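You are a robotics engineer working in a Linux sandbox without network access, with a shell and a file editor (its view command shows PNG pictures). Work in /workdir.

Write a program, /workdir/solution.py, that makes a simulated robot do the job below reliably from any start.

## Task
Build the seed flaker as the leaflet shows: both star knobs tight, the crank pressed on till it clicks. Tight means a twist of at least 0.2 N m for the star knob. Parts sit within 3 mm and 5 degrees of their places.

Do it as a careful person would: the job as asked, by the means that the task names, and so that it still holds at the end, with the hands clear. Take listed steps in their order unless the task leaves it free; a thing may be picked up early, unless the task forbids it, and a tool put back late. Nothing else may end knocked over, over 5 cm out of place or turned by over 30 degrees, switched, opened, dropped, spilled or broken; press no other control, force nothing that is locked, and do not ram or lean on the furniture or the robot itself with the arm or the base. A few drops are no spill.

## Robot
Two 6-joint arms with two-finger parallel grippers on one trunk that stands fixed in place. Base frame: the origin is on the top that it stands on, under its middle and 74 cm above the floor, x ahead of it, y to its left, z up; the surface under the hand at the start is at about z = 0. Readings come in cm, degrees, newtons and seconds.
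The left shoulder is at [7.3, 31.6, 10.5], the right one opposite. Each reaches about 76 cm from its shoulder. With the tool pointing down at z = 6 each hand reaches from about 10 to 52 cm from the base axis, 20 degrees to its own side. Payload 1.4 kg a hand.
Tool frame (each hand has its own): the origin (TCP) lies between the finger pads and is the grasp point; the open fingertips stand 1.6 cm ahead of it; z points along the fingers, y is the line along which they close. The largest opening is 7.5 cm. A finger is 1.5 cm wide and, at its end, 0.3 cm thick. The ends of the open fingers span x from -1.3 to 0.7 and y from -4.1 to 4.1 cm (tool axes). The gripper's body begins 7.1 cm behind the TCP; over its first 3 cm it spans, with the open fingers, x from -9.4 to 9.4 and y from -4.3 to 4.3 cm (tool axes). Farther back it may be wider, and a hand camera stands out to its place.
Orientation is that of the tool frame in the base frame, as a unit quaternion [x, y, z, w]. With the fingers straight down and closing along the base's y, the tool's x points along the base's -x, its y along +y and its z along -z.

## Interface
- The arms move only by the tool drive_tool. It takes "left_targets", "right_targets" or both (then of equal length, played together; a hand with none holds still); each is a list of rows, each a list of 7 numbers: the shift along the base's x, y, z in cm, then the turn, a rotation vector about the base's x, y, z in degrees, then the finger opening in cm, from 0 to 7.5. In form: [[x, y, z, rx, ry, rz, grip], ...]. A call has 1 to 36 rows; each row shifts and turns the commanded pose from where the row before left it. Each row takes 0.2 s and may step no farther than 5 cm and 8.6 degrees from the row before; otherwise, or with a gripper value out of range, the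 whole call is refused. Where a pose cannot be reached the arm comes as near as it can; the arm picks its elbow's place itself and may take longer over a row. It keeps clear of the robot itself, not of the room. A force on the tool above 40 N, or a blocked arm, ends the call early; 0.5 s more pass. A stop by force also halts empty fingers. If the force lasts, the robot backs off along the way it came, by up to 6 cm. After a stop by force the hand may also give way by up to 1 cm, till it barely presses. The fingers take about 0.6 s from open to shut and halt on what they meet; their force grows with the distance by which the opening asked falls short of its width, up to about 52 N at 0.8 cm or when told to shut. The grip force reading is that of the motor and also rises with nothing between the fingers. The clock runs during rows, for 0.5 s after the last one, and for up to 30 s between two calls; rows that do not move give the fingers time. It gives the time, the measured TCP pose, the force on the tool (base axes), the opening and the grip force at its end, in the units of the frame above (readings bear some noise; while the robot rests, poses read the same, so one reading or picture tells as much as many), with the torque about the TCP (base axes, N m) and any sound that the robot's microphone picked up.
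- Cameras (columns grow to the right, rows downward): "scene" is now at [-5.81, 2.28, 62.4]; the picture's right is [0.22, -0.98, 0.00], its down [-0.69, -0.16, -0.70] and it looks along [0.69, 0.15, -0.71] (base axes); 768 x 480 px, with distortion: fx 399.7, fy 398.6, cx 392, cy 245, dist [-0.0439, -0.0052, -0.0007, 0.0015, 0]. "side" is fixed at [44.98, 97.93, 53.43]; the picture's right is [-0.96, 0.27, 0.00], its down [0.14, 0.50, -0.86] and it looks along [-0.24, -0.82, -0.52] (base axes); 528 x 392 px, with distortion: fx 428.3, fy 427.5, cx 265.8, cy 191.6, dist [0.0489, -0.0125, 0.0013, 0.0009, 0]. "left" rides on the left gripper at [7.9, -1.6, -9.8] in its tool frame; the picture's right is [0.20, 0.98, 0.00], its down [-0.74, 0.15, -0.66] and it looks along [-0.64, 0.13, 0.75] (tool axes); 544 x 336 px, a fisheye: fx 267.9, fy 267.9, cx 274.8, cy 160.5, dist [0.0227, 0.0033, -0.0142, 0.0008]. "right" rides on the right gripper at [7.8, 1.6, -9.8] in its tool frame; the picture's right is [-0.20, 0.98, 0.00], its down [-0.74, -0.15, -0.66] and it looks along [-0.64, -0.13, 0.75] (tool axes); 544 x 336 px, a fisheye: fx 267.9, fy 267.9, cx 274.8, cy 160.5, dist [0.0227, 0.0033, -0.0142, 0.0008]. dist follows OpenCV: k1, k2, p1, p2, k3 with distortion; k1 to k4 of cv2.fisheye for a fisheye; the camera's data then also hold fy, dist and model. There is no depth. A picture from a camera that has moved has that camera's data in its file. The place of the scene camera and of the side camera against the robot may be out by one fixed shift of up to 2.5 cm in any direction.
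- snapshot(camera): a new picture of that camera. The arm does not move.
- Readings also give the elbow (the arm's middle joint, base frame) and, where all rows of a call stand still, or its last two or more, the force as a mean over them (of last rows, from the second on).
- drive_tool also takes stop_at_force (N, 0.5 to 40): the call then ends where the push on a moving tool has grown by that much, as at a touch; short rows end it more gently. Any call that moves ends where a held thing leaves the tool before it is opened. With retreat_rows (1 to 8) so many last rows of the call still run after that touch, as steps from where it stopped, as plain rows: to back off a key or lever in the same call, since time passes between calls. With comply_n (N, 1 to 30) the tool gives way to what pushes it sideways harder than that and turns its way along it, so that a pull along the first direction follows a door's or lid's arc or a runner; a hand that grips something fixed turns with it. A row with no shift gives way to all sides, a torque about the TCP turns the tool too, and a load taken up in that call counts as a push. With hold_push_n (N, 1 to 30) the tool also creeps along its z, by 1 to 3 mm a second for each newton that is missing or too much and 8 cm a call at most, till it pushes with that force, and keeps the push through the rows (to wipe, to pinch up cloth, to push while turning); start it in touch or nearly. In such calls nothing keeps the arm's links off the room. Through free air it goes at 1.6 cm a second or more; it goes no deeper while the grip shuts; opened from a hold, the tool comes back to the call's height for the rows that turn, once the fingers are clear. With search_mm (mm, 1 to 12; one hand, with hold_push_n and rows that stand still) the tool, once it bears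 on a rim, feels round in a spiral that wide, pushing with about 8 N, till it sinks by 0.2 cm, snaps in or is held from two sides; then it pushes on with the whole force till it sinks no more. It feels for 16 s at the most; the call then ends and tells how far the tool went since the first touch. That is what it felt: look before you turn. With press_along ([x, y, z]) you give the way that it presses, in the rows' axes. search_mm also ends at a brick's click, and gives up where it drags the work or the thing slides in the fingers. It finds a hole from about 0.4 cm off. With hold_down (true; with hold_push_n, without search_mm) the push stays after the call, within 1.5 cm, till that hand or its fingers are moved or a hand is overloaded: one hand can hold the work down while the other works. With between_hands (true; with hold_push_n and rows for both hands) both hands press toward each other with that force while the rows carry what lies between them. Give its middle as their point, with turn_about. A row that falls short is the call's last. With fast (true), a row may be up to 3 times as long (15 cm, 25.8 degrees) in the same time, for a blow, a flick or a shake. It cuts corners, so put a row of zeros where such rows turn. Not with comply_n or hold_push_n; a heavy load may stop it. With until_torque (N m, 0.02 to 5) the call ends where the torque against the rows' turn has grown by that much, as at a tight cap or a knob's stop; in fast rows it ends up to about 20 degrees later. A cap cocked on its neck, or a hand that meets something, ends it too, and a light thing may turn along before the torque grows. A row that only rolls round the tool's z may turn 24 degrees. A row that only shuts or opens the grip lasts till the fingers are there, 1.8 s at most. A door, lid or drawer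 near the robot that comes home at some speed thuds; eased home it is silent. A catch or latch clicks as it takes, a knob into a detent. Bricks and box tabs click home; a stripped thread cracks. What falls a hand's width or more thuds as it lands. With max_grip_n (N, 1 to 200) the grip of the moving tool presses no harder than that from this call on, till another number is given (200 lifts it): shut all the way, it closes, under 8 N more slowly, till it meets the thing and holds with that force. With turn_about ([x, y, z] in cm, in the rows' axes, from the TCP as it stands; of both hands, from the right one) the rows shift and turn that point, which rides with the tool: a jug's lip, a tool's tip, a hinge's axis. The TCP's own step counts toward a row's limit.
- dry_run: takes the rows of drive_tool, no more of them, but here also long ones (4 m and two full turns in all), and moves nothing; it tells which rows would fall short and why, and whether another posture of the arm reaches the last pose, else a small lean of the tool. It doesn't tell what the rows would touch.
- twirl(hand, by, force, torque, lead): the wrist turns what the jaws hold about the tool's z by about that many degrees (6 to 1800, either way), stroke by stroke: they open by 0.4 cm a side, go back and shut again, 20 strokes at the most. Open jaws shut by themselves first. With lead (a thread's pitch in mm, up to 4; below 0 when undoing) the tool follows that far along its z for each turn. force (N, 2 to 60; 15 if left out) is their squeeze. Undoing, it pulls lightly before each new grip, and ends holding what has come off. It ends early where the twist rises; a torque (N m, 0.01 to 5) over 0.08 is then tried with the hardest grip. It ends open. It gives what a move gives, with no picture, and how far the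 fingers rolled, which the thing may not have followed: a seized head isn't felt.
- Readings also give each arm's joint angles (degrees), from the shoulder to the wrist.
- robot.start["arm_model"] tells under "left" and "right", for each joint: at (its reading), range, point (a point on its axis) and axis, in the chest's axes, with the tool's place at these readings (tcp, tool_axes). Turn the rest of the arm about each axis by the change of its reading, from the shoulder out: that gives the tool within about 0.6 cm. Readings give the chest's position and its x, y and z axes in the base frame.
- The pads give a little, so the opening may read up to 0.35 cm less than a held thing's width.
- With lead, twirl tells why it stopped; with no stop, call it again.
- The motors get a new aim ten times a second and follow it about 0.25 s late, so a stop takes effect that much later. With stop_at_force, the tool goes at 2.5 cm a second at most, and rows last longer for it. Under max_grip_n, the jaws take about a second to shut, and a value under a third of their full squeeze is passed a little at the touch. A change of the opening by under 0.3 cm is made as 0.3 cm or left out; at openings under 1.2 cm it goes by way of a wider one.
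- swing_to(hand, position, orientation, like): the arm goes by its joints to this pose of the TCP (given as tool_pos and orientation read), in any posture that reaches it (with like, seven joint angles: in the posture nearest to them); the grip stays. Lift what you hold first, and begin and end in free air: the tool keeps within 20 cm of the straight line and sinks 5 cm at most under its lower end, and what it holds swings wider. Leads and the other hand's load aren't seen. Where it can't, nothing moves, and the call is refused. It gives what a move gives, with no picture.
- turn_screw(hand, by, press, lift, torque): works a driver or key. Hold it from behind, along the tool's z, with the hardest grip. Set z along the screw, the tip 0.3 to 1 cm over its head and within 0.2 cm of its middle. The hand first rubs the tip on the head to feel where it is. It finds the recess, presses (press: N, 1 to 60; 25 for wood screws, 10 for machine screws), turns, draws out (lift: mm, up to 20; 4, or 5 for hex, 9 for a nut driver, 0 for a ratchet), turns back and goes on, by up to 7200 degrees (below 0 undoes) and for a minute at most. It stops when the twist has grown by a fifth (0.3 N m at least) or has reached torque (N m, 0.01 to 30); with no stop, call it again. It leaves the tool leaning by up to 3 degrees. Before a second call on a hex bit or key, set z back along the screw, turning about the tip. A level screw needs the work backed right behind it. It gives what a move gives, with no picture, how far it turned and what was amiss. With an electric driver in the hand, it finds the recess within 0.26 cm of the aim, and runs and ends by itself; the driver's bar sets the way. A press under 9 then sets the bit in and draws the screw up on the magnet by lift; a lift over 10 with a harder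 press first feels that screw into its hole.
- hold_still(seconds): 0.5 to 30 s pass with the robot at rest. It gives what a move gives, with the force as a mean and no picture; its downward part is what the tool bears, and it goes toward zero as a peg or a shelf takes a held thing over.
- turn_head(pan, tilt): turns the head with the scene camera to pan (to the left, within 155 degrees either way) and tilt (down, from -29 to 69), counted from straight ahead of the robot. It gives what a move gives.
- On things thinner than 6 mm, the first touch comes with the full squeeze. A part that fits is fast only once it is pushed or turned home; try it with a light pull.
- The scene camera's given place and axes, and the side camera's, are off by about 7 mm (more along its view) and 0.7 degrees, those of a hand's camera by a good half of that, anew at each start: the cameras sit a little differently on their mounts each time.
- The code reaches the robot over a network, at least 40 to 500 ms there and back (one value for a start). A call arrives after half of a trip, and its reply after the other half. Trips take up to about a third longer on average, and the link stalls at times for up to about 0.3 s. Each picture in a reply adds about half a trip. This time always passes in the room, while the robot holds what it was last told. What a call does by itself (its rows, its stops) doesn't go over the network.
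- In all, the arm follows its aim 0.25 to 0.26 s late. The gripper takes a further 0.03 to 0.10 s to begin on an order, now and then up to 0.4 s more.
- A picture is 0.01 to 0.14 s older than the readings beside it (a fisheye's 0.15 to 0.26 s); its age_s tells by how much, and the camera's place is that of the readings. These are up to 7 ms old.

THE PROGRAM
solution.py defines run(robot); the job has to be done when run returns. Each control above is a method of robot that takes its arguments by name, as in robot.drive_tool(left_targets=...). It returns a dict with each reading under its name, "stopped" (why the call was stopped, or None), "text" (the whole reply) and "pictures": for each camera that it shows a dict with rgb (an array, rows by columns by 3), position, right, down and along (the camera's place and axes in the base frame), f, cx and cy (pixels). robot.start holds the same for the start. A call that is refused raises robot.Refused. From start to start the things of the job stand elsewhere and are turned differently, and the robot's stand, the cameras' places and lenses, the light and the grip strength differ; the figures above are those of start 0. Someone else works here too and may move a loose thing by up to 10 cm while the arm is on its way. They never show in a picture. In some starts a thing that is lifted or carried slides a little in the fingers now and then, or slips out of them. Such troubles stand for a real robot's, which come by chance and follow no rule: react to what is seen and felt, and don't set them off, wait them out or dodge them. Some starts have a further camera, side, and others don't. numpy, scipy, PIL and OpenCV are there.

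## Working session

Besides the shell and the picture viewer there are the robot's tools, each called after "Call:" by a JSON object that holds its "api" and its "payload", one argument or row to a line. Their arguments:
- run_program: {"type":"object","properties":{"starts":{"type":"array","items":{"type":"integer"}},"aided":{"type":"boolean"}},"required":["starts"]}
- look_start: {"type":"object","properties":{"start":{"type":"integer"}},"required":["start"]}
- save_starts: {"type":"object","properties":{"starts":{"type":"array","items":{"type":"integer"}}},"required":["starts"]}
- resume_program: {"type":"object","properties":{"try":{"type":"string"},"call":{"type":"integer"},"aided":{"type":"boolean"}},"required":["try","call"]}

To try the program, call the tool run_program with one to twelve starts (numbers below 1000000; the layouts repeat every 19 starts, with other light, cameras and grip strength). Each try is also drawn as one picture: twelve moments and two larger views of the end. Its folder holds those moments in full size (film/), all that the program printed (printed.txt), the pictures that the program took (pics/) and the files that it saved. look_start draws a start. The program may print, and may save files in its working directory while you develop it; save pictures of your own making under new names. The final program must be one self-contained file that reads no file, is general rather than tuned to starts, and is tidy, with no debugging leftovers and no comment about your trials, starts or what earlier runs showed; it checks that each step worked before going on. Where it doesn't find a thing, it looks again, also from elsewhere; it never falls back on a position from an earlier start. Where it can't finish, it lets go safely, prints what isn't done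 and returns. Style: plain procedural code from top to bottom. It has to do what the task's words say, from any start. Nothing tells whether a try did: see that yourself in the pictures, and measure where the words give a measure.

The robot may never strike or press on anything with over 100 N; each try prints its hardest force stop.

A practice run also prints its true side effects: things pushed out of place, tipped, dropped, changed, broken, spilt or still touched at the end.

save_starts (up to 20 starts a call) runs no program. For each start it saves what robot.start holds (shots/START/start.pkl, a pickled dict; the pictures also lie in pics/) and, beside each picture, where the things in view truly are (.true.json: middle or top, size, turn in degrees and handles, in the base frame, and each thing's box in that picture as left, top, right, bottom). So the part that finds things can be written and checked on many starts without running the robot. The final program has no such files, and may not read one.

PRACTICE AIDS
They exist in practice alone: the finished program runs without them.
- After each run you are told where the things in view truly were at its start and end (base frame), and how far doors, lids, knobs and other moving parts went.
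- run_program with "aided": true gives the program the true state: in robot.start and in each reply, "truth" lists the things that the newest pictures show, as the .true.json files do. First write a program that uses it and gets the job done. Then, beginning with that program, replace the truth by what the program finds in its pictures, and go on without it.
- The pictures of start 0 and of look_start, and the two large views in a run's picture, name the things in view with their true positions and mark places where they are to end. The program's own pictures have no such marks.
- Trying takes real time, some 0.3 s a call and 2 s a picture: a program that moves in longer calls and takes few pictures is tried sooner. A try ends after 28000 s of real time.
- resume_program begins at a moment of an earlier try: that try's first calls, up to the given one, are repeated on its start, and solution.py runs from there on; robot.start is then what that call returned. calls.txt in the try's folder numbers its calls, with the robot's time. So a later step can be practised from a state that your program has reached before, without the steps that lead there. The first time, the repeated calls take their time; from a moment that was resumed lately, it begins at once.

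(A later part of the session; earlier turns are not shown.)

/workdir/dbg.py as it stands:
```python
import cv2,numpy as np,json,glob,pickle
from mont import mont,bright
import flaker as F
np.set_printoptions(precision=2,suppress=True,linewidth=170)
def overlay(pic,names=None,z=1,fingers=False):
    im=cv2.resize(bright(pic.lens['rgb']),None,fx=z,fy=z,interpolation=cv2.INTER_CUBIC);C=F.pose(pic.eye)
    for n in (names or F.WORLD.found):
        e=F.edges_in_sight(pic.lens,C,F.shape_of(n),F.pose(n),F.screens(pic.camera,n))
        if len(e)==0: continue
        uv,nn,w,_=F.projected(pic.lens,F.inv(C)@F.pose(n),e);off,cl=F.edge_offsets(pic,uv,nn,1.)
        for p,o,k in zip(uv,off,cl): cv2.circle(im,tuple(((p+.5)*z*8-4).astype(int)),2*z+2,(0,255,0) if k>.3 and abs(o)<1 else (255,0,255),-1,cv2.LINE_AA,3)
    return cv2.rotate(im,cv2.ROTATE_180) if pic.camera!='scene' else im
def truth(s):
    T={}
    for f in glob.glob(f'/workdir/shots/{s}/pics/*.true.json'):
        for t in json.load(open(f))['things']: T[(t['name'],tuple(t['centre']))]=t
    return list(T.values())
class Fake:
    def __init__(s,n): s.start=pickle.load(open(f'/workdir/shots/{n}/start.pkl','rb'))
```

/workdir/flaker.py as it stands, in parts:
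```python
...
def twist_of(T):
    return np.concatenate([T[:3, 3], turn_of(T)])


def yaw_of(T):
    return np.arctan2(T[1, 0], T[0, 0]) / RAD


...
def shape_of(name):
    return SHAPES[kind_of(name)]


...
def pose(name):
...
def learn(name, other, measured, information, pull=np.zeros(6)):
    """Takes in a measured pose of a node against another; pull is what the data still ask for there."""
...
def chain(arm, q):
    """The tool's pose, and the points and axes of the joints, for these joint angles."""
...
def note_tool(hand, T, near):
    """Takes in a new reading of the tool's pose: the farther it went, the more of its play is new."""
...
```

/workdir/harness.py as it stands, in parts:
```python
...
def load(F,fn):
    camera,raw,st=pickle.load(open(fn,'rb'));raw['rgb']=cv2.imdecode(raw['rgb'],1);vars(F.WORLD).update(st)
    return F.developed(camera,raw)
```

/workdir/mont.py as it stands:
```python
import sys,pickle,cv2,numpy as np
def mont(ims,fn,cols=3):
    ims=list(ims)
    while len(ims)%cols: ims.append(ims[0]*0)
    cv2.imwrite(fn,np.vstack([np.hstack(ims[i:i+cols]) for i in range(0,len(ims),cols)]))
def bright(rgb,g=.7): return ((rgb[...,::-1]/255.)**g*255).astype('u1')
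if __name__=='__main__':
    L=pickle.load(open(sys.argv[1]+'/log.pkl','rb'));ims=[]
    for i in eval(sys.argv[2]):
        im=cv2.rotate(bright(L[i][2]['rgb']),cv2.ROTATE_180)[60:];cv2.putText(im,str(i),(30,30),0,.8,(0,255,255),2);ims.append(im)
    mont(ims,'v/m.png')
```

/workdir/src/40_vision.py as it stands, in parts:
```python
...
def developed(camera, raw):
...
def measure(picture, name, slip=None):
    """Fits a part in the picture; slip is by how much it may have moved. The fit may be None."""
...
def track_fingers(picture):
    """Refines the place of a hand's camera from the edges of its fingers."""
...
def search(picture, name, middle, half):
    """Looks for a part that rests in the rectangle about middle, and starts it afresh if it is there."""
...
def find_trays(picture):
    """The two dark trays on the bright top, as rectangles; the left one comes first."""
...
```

Call:
{"api": "run_program", "payload": {
  "starts": [1,10,17]
}}

```text
start 1: the program ran to its end; ended at 39 s after 16 calls; force stops 0; side effects: none; picture: runs/009_start1/film.png
truly, at the start (base frame, cm): flaker foot middle [39.5, 26.9, 1.3], turned -74.0 degrees; flaker side middle [43.0, 51.4, 7.0], turned -86.0 degrees; guard panel middle [39.8, 60.9, 3.4], turned -86.0 degrees; bearing block middle [31.6, 49.1, 1.9], turned -86.0 degrees; bearing block middle [25.7, 48.7, 1.9], turned -86.0 degrees; flaker side middle [43.4, 44.1, 7.0], turned 94.0 degrees; guard panel middle [45.3, 61.3, 3.4], turned -86.0 degrees; bearing block middle [32.0, 43.3, 1.9], turned -86.0 degrees; bearing block middle [26.0, 42.9, 1.9], turned -86.0 degrees; long roller middle [26.5, 0.6, 2.0], turned 0.0 degrees; short roller middle [33.2, 2.0, 2.0], turned 0.0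 degrees; flaker top middle [28.4, 59.4, 1.9], turned -86.0 degrees; seed hopper middle [44.3, -16.4, 3.9], turned -109.0 degrees; hopper lid middle [34.8, -17.0, 2.1], turned -90.0 degrees; flake drawer middle [44.4, -6.0, 2.2], turned -90.0 degrees; star knob middle [26.0, -12.5, 1.2], turned -90.0 degrees
truly, at the end (base frame, cm): flaker foot middle [39.5, 26.9, 1.3], turned -74.0 degrees; flaker side middle [43.0, 51.4, 7.0], turned -86.0 degrees; guard panel middle [39.8, 60.9, 3.4], turned -86.0 degrees; bearing block middle [31.6, 49.1, 1.9], turned -86.0 degrees; bearing block middle [25.7, 48.7, 1.9], turned -86.0 degrees; flaker side middle [43.4, 44.1, 7.0], turned 94.0 degrees; guard panel middle [45.3, 61.3, 3.4], turned -86.0 degrees; bearing block middle [32.0, 43.3, 1.9], turned -86.0 degrees; bearing block middle [26.0, 42.9, 1.9], turned -86.0 degrees; long roller middle [26.5, 0.6, 2.0], turned 0.0 degrees; short roller middle [33.2, 2.0, 2.0], turned 0.0 degrees; flaker top middle [28.4, 59.4, 1.9], turned -86.0 degrees; seed hopper middle [44.3, -16.4, 3.9], turned -109.0 degrees; hopper lid middle [34.8, -17.0, 2.1], turned -90.0 degrees; flake drawer middle [44.4, -6.0, 2.2], turned -90.0 degrees; star knob middle [26.0, -12.5, 1.2], turned -90.0 degrees
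1.5378872869600033
skip left (-4, 6, 18)
skip right (-14, -12, 17)
skip right (-14, -12, 17)
skip right (-14, -12, 17)
skip right (-8, -12, 16)
skip right (-16, -6, 16)

start 10: the program ran to its end; ended at 54 s after 26 calls; force stops 0; side effects: none; picture: runs/009_start10/film.png
truly, at the start (base frame, cm): flaker foot middle [40.7, 18.1, 1.3], turned 106.0 degrees; flaker side middle [42.9, 44.7, 7.0], turned -82.0 degrees; guard panel middle [39.2, 54.0, 3.4], turned -82.0 degrees; bearing block middle [31.7, 41.7, 1.9], turned -82.0 degrees; bearing block middle [25.8, 40.9, 1.9], turned -82.0 degrees; flaker side middle [43.8, 38.3, 7.0], turned 98.0 degrees; guard panel middle [44.6, 54.8, 3.4], turned -82.0 degrees; bearing block middle [32.5, 36.0, 1.9], turned -82.0 degrees; bearing block middle [26.6, 35.2, 1.9], turned -82.0 degrees; long roller middle [26.5, -4.4, 2.0], turned 0.0 degrees; short roller middle [33.2, -3.0, 2.0], turned 0.0 degrees; flaker top middle [27.9, 51.8, 1.9], turned -82.0 degrees; seed hopper middle [49.0, -23.5, 3.9], turned 21.0 degrees; hopper lid middle [34.8, -22.0, 2.1], turned -90.0 degrees; flake drawer middle [44.4, -11.0, 2.2], turned -90.0 degrees; star knob middle [26.0, -17.5, 1.2], turned -90.0 degrees
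truly, at the end (base frame, cm): flaker foot middle [40.7, 18.1, 1.3], turned 106.0 degrees; flaker side middle [42.9, 44.7, 7.0], turned -82.0 degrees; guard panel middle [39.2, 54.0, 3.4], turned -82.0 degrees; bearing block middle [31.7, 41.7, 1.9], turned -82.0 degrees; bearing block middle [25.8, 40.9, 1.9], turned -82.0 degrees; flaker side middle [43.8, 38.3, 7.0], turned 98.0 degrees; guard panel middle [44.6, 54.8, 3.4], turned -82.0 degrees; bearing block middle [32.5, 36.0, 1.9], turned -82.0 degrees; bearing block middle [26.6, 35.2, 1.9], turned -82.0 degrees; long roller middle [26.5, -4.4, 2.0], turned 0.0 degrees; short roller middle [33.2, -3.0, 2.0], turned 0.0 degrees; flaker top middle [27.9, 51.8, 1.9], turned -82.0 degrees; seed hopper middle [49.0, -23.5, 3.9], turned 21.0 degrees; hopper lid middle [34.8, -22.0, 2.1], turned -90.0 degrees; flake drawer middle [44.4, -11.0, 2.2], turned -90.0 degrees; star knob middle [26.0, -17.5, 1.2], turned -90.0 degrees
1.5503966183613447
skip right (-16, -6, 16)

start 17: the program ran to its end; ended at 36 s after 16 calls; force stops 0; side effects: none; picture: runs/009_start17/film.png
truly, at the start (base frame, cm): flaker foot middle [39.1, 31.0, 1.3], turned -102.0 degrees; flaker side middle [44.5, 55.5, 7.0], turned -90.0 degrees; guard panel middle [42.0, 65.2, 3.4], turned -90.0 degrees; bearing block middle [33.0, 54.0, 1.9], turned -90.0 degrees; bearing block middle [27.0, 54.0, 1.9], turned -90.0 degrees; flaker side middle [44.5, 49.0, 7.0], turned 90.0 degrees; guard panel middle [47.5, 65.2, 3.4], turned -90.0 degrees; bearing block middle [33.0, 48.2, 1.9], turned -90.0 degrees; bearing block middle [27.0, 48.2, 1.9], turned -90.0 degrees; long roller middle [26.5, 5.6, 2.0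], turned 0.0 degrees; short roller middle [33.2, 7.0, 2.0], turned 0.0 degrees; flaker top middle [30.5, 64.5, 1.9], turned -90.0 degrees; seed hopper middle [47.6, -15.3, 3.9], turned 63.0 degrees; hopper lid middle [34.8, -12.0, 2.1], turned -90.0 degrees; flake drawer middle [44.4, -1.0, 2.2], turned -90.0 degrees; star knob middle [26.0, -7.5, 1.2], turned -90.0 degrees
truly, at the end (base frame, cm): flaker foot middle [39.1, 31.0, 1.3], turned -102.0 degrees; flaker side middle [44.5, 55.5, 7.0], turned -90.0 degrees; guard panel middle [42.0, 65.2, 3.4], turned -90.0 degrees; bearing block middle [33.0, 54.0, 1.9], turned -90.0 degrees; bearing block middle [27.0, 54.0, 1.9], turned -90.0 degrees; flaker side middle [44.5, 49.0, 7.0], turned 90.0 degrees; guard panel middle [47.5, 65.2, 3.4], turned -90.0 degrees; bearing block middle [33.0, 48.2, 1.9], turned -90.0 degrees; bearing block middle [27.0, 48.2, 1.9], turned -90.0 degrees; long roller middle [26.5, 5.6, 2.0], turned 0.0 degrees; short roller middle [33.2, 7.0, 2.0], turned 0.0 degrees; flaker top middle [30.5, 64.5, 1.9], turned -90.0 degrees; seed hopper middle [47.6, -15.3, 3.9], turned 63.0 degrees; hopper lid middle [34.8, -12.0, 2.1], turned -90.0 degrees; flake drawer middle [44.4, -1.0, 2.2], turned -90.0 degrees; star knob middle [26.0, -7.5, 1.2], turned -90.0 degrees
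1.578214131389554
skip left (-4, 6, 18)
skip right (-14, -12, 17)
skip right (-14, -12, 17)
skip right (-14, -12, 17)
skip right (-8, -12, 16)
skip right (-16, -6, 16)
```

```bash
cd /workdir; cat > t6.py <<'E'
from dbg import *
import time,harness,sys
W=F.WORLD
def scene(p,quiet=False):
    W.trays=F.find_trays(p)
    lo=np.min([t.T[:2,3]-t.half for t in W.trays],0)-(6,0);hi=np.max([t.T[:2,3]+t.half for t in W.trays],0)
    out=[]
    for n in F.PARTS:
        m=F.search(p,n,(lo+hi)/2,(hi-lo)/2)
        out.append(n+' %.2f'%m+(' %.1f,%.1f/%.0f'%(*F.pose(n)[:2,3],F.yaw_of(F.pose(n))) if m else ''))
    if not quiet: print([(t.T[:2,3],round(F.yaw_of(t.T)),t.half) for t in W.trays],'\n','; '.join(out))
if __name__=='__main__':
    ims=[]
    for s in(1,10,17):
        p=harness.load(F,sorted(glob.glob(f'runs/009_start{s}/st/*'))[0]);scene(p)
        ims.append(overlay(p,z=2)[180:860,250:1450])
    mont(ims[:2],'v/m.png',1)
E
python3 t6.py
```

```text
[(array([36.49, 52.28]), 4, array([15.08, 14.04])), (array([38.75, -7.  ]), 0, array([15.2 , 16.45]))] 
 foot 1.54 42.4,27.2/106; knob 1 1.52 29.0,-12.5/-0; knob 2 1.49 29.0,-19.1/0; hopper 1.41 47.6,-16.5/-0; side 1 1.46 45.4,51.8/95; side 2 1.28 44.9,47.7/132; top 1.42 30.7,59.4/94; drawer 1.50 43.8,-6.0/-90; lid 1.49 37.9,-17.2/-0; block 1 1.24 34.0,49.2/81; block 2 1.23 28.0,48.8/82; block 3 1.22 34.4,43.4/81; block 4 1.19 28.4,42.9/82; long roller 0.00; short roller 0.00; crank 1.37 43.5,7.6/-90; panel 1 1.36 42.9,62.0/95; panel 2 1.23 41.6,60.5/94
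[(array([36.49, 47.5 ]), 7, array([15.97, 14.86])), (array([ 38.12, -12.5 ]), 0, array([15.82, 16.95]))] 
 foot 1.55 41.6,18.4/106; knob 1 1.53 26.9,-23.9/-0; knob 2 1.47 26.9,-17.4/-0; hopper 1.45 49.9,-23.4/-0; side 1 1.49 44.9,38.6/98; side 2 1.47 44.0,45.1/98; top 1.44 28.9,52.1/98; drawer 1.51 41.8,-10.9/-91; lid 1.47 35.9,-22.1/0; block 1 1.28 26.8,41.2/100; block 2 1.19 27.5,35.4/100; block 3 1.17 33.5,36.1/104; block 4 1.18 32.7,41.9/102; long roller 0.00; short roller 1.17 47.3,56.8/92; crank 1.43 41.8,2.8/-92; panel 1 1.29 39.6,54.0/97; panel 2 1.23 45.1,54.9/96
[(array([35.87, 59.5 ]), 0, array([15.57, 14.7 ])), (array([35.88, -1.75]), 0, array([15.57, 16.95]))] 
 foot 1.58 37.7,31.7/78; knob 1 1.54 24.7,-7.2/-0; knob 2 1.53 25.2,-13.9/-0; hopper 1.47 47.2,-15.1/0; side 1 1.48 43.5,49.8/90; side 2 1.44 43.4,56.3/-90; top 1.55 29.2,65.2/90; drawer 1.51 40.0,-0.6/-90; lid 1.47 34.2,-11.8/-0; block 1 1.28 31.8,48.8/81; block 2 1.25 31.8,54.7/99; block 3 1.25 25.8,48.8/82; block 4 1.25 25.8,54.6/99; long roller 1.26 25.7,7.4/-92; short roller 0.00; crank 1.38 39.9,13.0/-90; panel 1 1.22 40.4,65.3/89; panel 2 1.15 46.8,66.8/85
```

View /workdir/v/m.png

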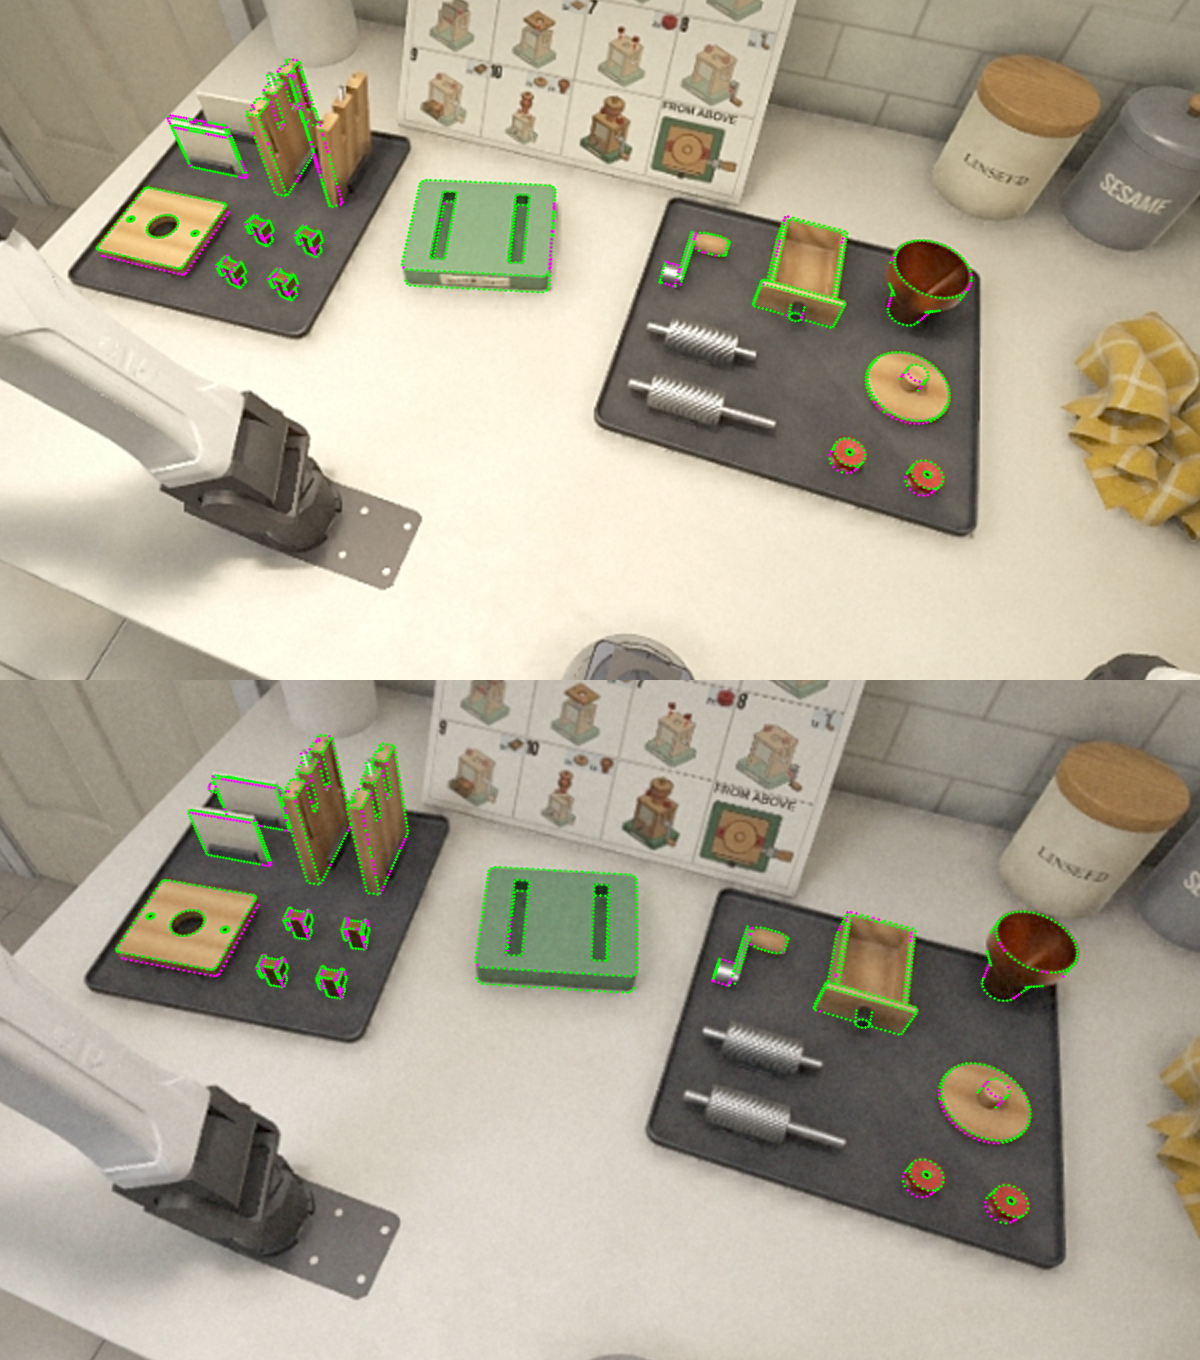

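```bash
cd /workdir; cat > t7.py <<'E'
from t6 import *
ims=[]
for s in (10,1,17):
    fs=sorted(glob.glob(f'runs/009_start{s}/st/*'))
    p=harness.load(F,fs[0]);W.trays=F.find_trays(p)
    for n in ('foot','knob 1','knob 2','hopper','top','drawer','lid','block 1','block 2','block 3','block 4','crank'): F.search(p,n,(35,20),(22,52))
    for fn in fs[1:]:
        cam,raw,st=pickle.load(open(fn,'rb'));raw['rgb']=cv2.imdecode(raw['rgb'],1)
        for h in F.HANDS: F.note_tool(h,F.chain(st['arms'][h],st['arms'][h].q)[0],st['arms'][h].q);W.arms[h].width=st['arms'][h].width
        p=F.developed(cam,raw);t=time.time();f=F.track_fingers(p)
        out=[cam,'%.1f fing %.2f'%(W.arms[cam].width,f.quality),F.twist_of(F.inv(W.arms[cam].mount)@W.nodes[cam+' eye'].local)]
        for n in sorted(W.found,key=lambda n:F.norm(F.pose(n)[:3,3]-F.pose(p.eye)[:3,3])/F.shape_of(n)['radius']):
            m=F.measure(p,n)
            if m is not None:
                out.append('%s q%.2f c%.2f s%.0f a%.0f'%(n,m.quality,m.colour,m.surprise,m.amount))
                if m.good: F.learn(n,p.eye,m.T,m.information,m.pull)
        print(*out,'%.1fs'%(time.time()-t));ims.append(overlay(p)[80:])
    print(F.pose('foot')[:3,3],W.arms['left'].errors,W.arms['right'].errors)
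mont(ims[2:14],'v/m.png',3)
E
python3 t7.py
```

```text
left 7.5 fing 0.86 [-0.16  0.27 -0.27 -0.13  0.02 -0.2 ] foot q0.85 c0.87 s3 a44 drawer q0.78 c0.89 s2 a33 top q0.92 c0.94 s0 a29 crank q0.58 c0.73 s2 a22 hopper q0.83 c0.84 s1 a10 block 2 q0.75 c0.83 s1 a21 block 4 q0.72 c0.86 s1 a21 block 1 q0.75 c0.93 s1 a20 block 3 q0.74 c0.82 s1 a19 0.6s
left 4.0 fing 0.86 [-0.19  0.27 -0.27 -0.15  0.13 -0.29] foot q0.81 c0.90 s1 a33 drawer q0.77 c0.89 s2 a33 top q0.91 c0.95 s1 a29 crank q0.60 c0.65 s0 a22 hopper q0.90 c0.71 s0 a10 block 2 q0.78 c0.83 s0 a21 block 4 q0.73 c0.90 s0 a21 block 1 q0.75 c0.85 s0 a20 block 3 q0.67 c0.81 s0 a19 0.3s
left 1.5 fing 0.87 [-0.21  0.26 -0.27 -0.17  0.17 -0.36] foot q0.78 c0.96 s9 a31 drawer q0.78 c0.89 s1 a32 top q0.90 c0.93 s0 a29 crank q0.61 c0.73 s0 a22 hopper q0.89 c0.85 s0 a10 block 2 q0.77 c0.86 s1 a21 block 4 q0.74 c0.90 s0 a21 block 1 q0.72 c0.92 s0 a19 block 3 q0.74 c0.85 s0 a19 0.2s
left 7.5 fing 0.84 [-0.2   0.25 -0.26 -0.21  0.16 -0.36] foot q0.74 c0.90 s3 a43 drawer q0.75 c0.78 s5 a23 crank q0.47 c0.20 s0 a9 hopper q0.82 c0.80 s1 a8 block 4 q0.86 c0.96 s1 a13 lid q0.73 c0.98 s1 a17 0.2s
left 7.5 fing 0.83 [-0.21  0.28 -0.26 -0.07  0.2  -0.33] foot q0.86 c0.92 s4 a42 drawer q0.72 c0.95 s0 a7 crank q0.66 c0.85 s1 a24 top q0.92 c0.91 s3 a22 block 2 q0.75 c0.90 s0 a16 block 4 q0.71 c0.86 s0 a14 block 1 q0.70 c0.72 s0 a13 block 3 q0.66 c0.74 s0 a13 0.2s
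left 7.5 fing 0.74 [-0.21  0.24 -0.26 -0.24  0.19 -0.34] foot q0.88 c0.96 s2 a35 drawer q0.76 c0.93 s1 a26 crank q0.61 c0.57 s0 a18 hopper q0.75 c0.93 s2 a18 lid q0.75 c0.96 s0 a6 0.2s
right 7.5 fing 0.86 [ 0.07  0.09 -0.71  0.04 -0.02 -0.06] foot q0.84 c0.98 s2 a42 drawer q0.75 c0.98 s1 a27 crank q0.66 c0.90 s0 a22 top q0.86 c0.96 s0 a20 block 2 q0.68 c0.76 s1 a14 block 4 q0.68 c0.88 s0 a14 block 1 q0.62 c0.79 s0 a15 block 3 q0.64 c0.85 s0 a14 0.4s
right 4.0 fing 0.83 [ 0.11  0.1  -0.7   0.07 -0.15 -0.02] foot q0.84 c0.98 s1 a41 drawer q0.74 c0.98 s0 a26 crank q0.66 c0.93 s0 a22 top q0.85 c0.97 s2 a20 block 2 q0.71 c0.85 s0 a14 block 4 q0.65 c0.77 s0 a14 block 1 q0.68 c0.82 s0 a15 block 3 q0.65 c0.64 s0 a14 0.2s
right 1.5 fing 0.87 [ 0.12  0.11 -0.7   0.13 -0.16  0.02] foot q0.83 c0.98 s2 a41 drawer q0.73 c0.98 s0 a26 crank q0.60 c0.94 s0 a22 top q0.85 c0.96 s0 a20 block 2 q0.69 c0.85 s0 a14 block 4 q0.64 c0.80 s0 a14 block 1 q0.66 c0.86 s0 a15 block 3 q0.65 c0.75 s0 a14 0.2s
right 7.5 fing 0.86 [ 0.12  0.12 -0.7   0.17 -0.18  0.01] foot q0.86 c0.89 s2 a39 top q0.89 c0.87 s0 a7 block 2 q0.63 c0.70 s0 a15 block 4 q0.65 c0.68 s1 a14 block 1 q0.70 c0.60 s0 a11 block 3 q0.72 c0.81 s0 a7 0.2s
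[41.31 17.96 -0.01] [ 1.46 -0.34  0.12  2.05  0.53  0.45  0.03  0.1   0.16] [-0.18 -0.61 -0.04  1.61  0.07 -0.49  0.    0.14  0.06]
left 7.5 fing 0.88 [0.27 0.04 0.12 0.01 0.18 0.1 ] foot q0.86 c0.95 s7 a47 top q0.93 c0.78 s1 a30 drawer q0.71 c0.89 s2 a29 crank q0.61 c0.74 s0 a19 block 4 q0.81 c0.98 s12 a28 block 2 q0.75 c0.97 s6 a20 block 3 q0.80 c0.98 s8 a22 block 1 q0.69 c0.93 s2 a19 0.3s
left 4.0 fing 0.88 [0.25 0.05 0.12 0.03 0.26 0.04] foot q0.82 c0.93 s1 a36 top q0.93 c0.77 s1 a30 drawer q0.76 c0.89 s0 a29 crank q0.66 c0.79 s0 a19 block 4 q0.82 c0.97 s2 a27 block 2 q0.77 c0.92 s1 a20 block 3 q0.83 c0.98 s1 a22 block 1 q0.76 c0.97 s0 a19 0.2s
left 1.5 fing 0.90 [ 0.24  0.05  0.12  0.06  0.28 -0.  ] foot q0.83 c0.98 s0 a30 top q0.94 c0.77 s0 a30 drawer q0.74 c0.89 s0 a29 crank q0.60 c0.78 s0 a19 block 4 q0.81 c0.98 s0 a27 block 2 q0.76 c0.98 s0 a20 block 3 q0.84 c0.98 s0 a22 block 1 q0.76 c0.95 s0 a19 0.2s
left 7.5 fing 0.88 [0.24 0.05 0.13 0.05 0.28 0.02] foot q0.75 c0.86 s2 a45 drawer q0.75 c0.83 s4 a25 crank q0.59 c0.52 s0 a17 block 2 q0.90 c0.97 s5 a21 hopper q0.91 c0.89 s0 a16 lid q0.68 c0.96 s1 a9 0.2s
left 7.5 fing 0.85 [0.24 0.07 0.14 0.2  0.31 0.05] foot q0.87 c0.89 s13 a44 drawer q0.67 c0.87 s1 a4 crank q0.70 c0.89 s1 a20 top q0.93 c0.58 s1 a26 block 4 q0.78 c0.96 s0 a15 block 2 q0.65 c0.94 s0 a14 block 3 q0.71 c0.77 s0 a13 block 1 q0.73 c0.75 s0 a14 0.2s
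[41.34 26.94 -0.  ] [-0.88  0.34 -0.88  1.54 -1.37  2.41  0.02  0.09  0.38] [0.  0.  0.  0.  0.  0.  0.1 0.2 0.1]
left 7.5 fing 0.88 [ 0.17 -0.29  0.35 -0.11  0.09  0.16] foot q0.88 c0.98 s4 a38 top q0.87 c0.82 s1 a31 drawer q0.67 c0.89 s1 a28 crank q0.54 c0.76 s1 a17 hopper q0.83 c0.97 s1 a10 block 3 q0.76 c0.86 s4 a21 block 1 q0.71 c0.89 s1 a21 block 4 q0.72 c0.86 s2 a20 block 2 q0.76 c0.96 s1 a19 0.4s
left 4.0 fing 0.90 [ 0.16 -0.31  0.36 -0.2   0.1   0.12] foot q0.82 c0.98 s3 a27 top q0.87 c0.82 s2 a31 drawer q0.68 c0.89 s2 a28 crank q0.59 c0.75 s1 a17 hopper q0.82 c0.94 s1 a10 block 3 q0.70 c0.97 s1 a21 block 1 q0.74 c0.96 s1 a20 block 4 q0.76 c0.88 s1 a19 block 2 q0.68 c0.96 s1 a19 0.3s
left 1.5 fing 0.84 [ 0.17 -0.32  0.36 -0.24  0.07  0.08] foot q0.81 c0.98 s3 a30 top q0.81 c0.82 s6 a31 drawer q0.61 c0.89 s2 a28 crank q0.55 c0.69 s0 a17 hopper q0.76 c0.92 s1 a10 block 3 q0.74 c0.98 s1 a21 block 1 q0.69 c0.94 s1 a20 block 4 q0.68 c0.90 s1 a19 block 2 q0.72 c0.92 s0 a19 0.2s
left 7.5 fing 0.85 [ 0.16 -0.31  0.36 -0.23  0.09  0.11] foot q0.78 c0.98 s8 a42 drawer q0.76 c0.78 s0 a19 block 1 q0.78 c0.88 s4 a35 hopper q0.95 c0.96 s0 a6 block 2 q0.81 c0.90 s0 a9 lid q0.69 c0.96 s1 a14 knob 1 q0.66 c0.95 s1 a6 0.2s
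left 7.5 fing 0.88 [ 0.16 -0.33  0.36 -0.32  0.11  0.11] foot q0.87 c0.85 s32 a45 drawer q0.69 c0.97 s1 a14 crank q0.64 c0.86 s0 a24 top q0.91 c0.76 s3 a21 block 3 q0.75 c0.90 s0 a16 block 1 q0.70 c0.83 s0 a14 block 4 q0.70 c0.90 s0 a13 block 2 q0.68 c0.79 s0 a12 0.3s
[37.93 31.56  0.  ] [-2.47 -1.63  1.19 -0.88 -3.66 -2.67  0.15  0.2   0.09] [0.  0.  0.  0.  0.  0.  0.1 0.2 0.1]
```

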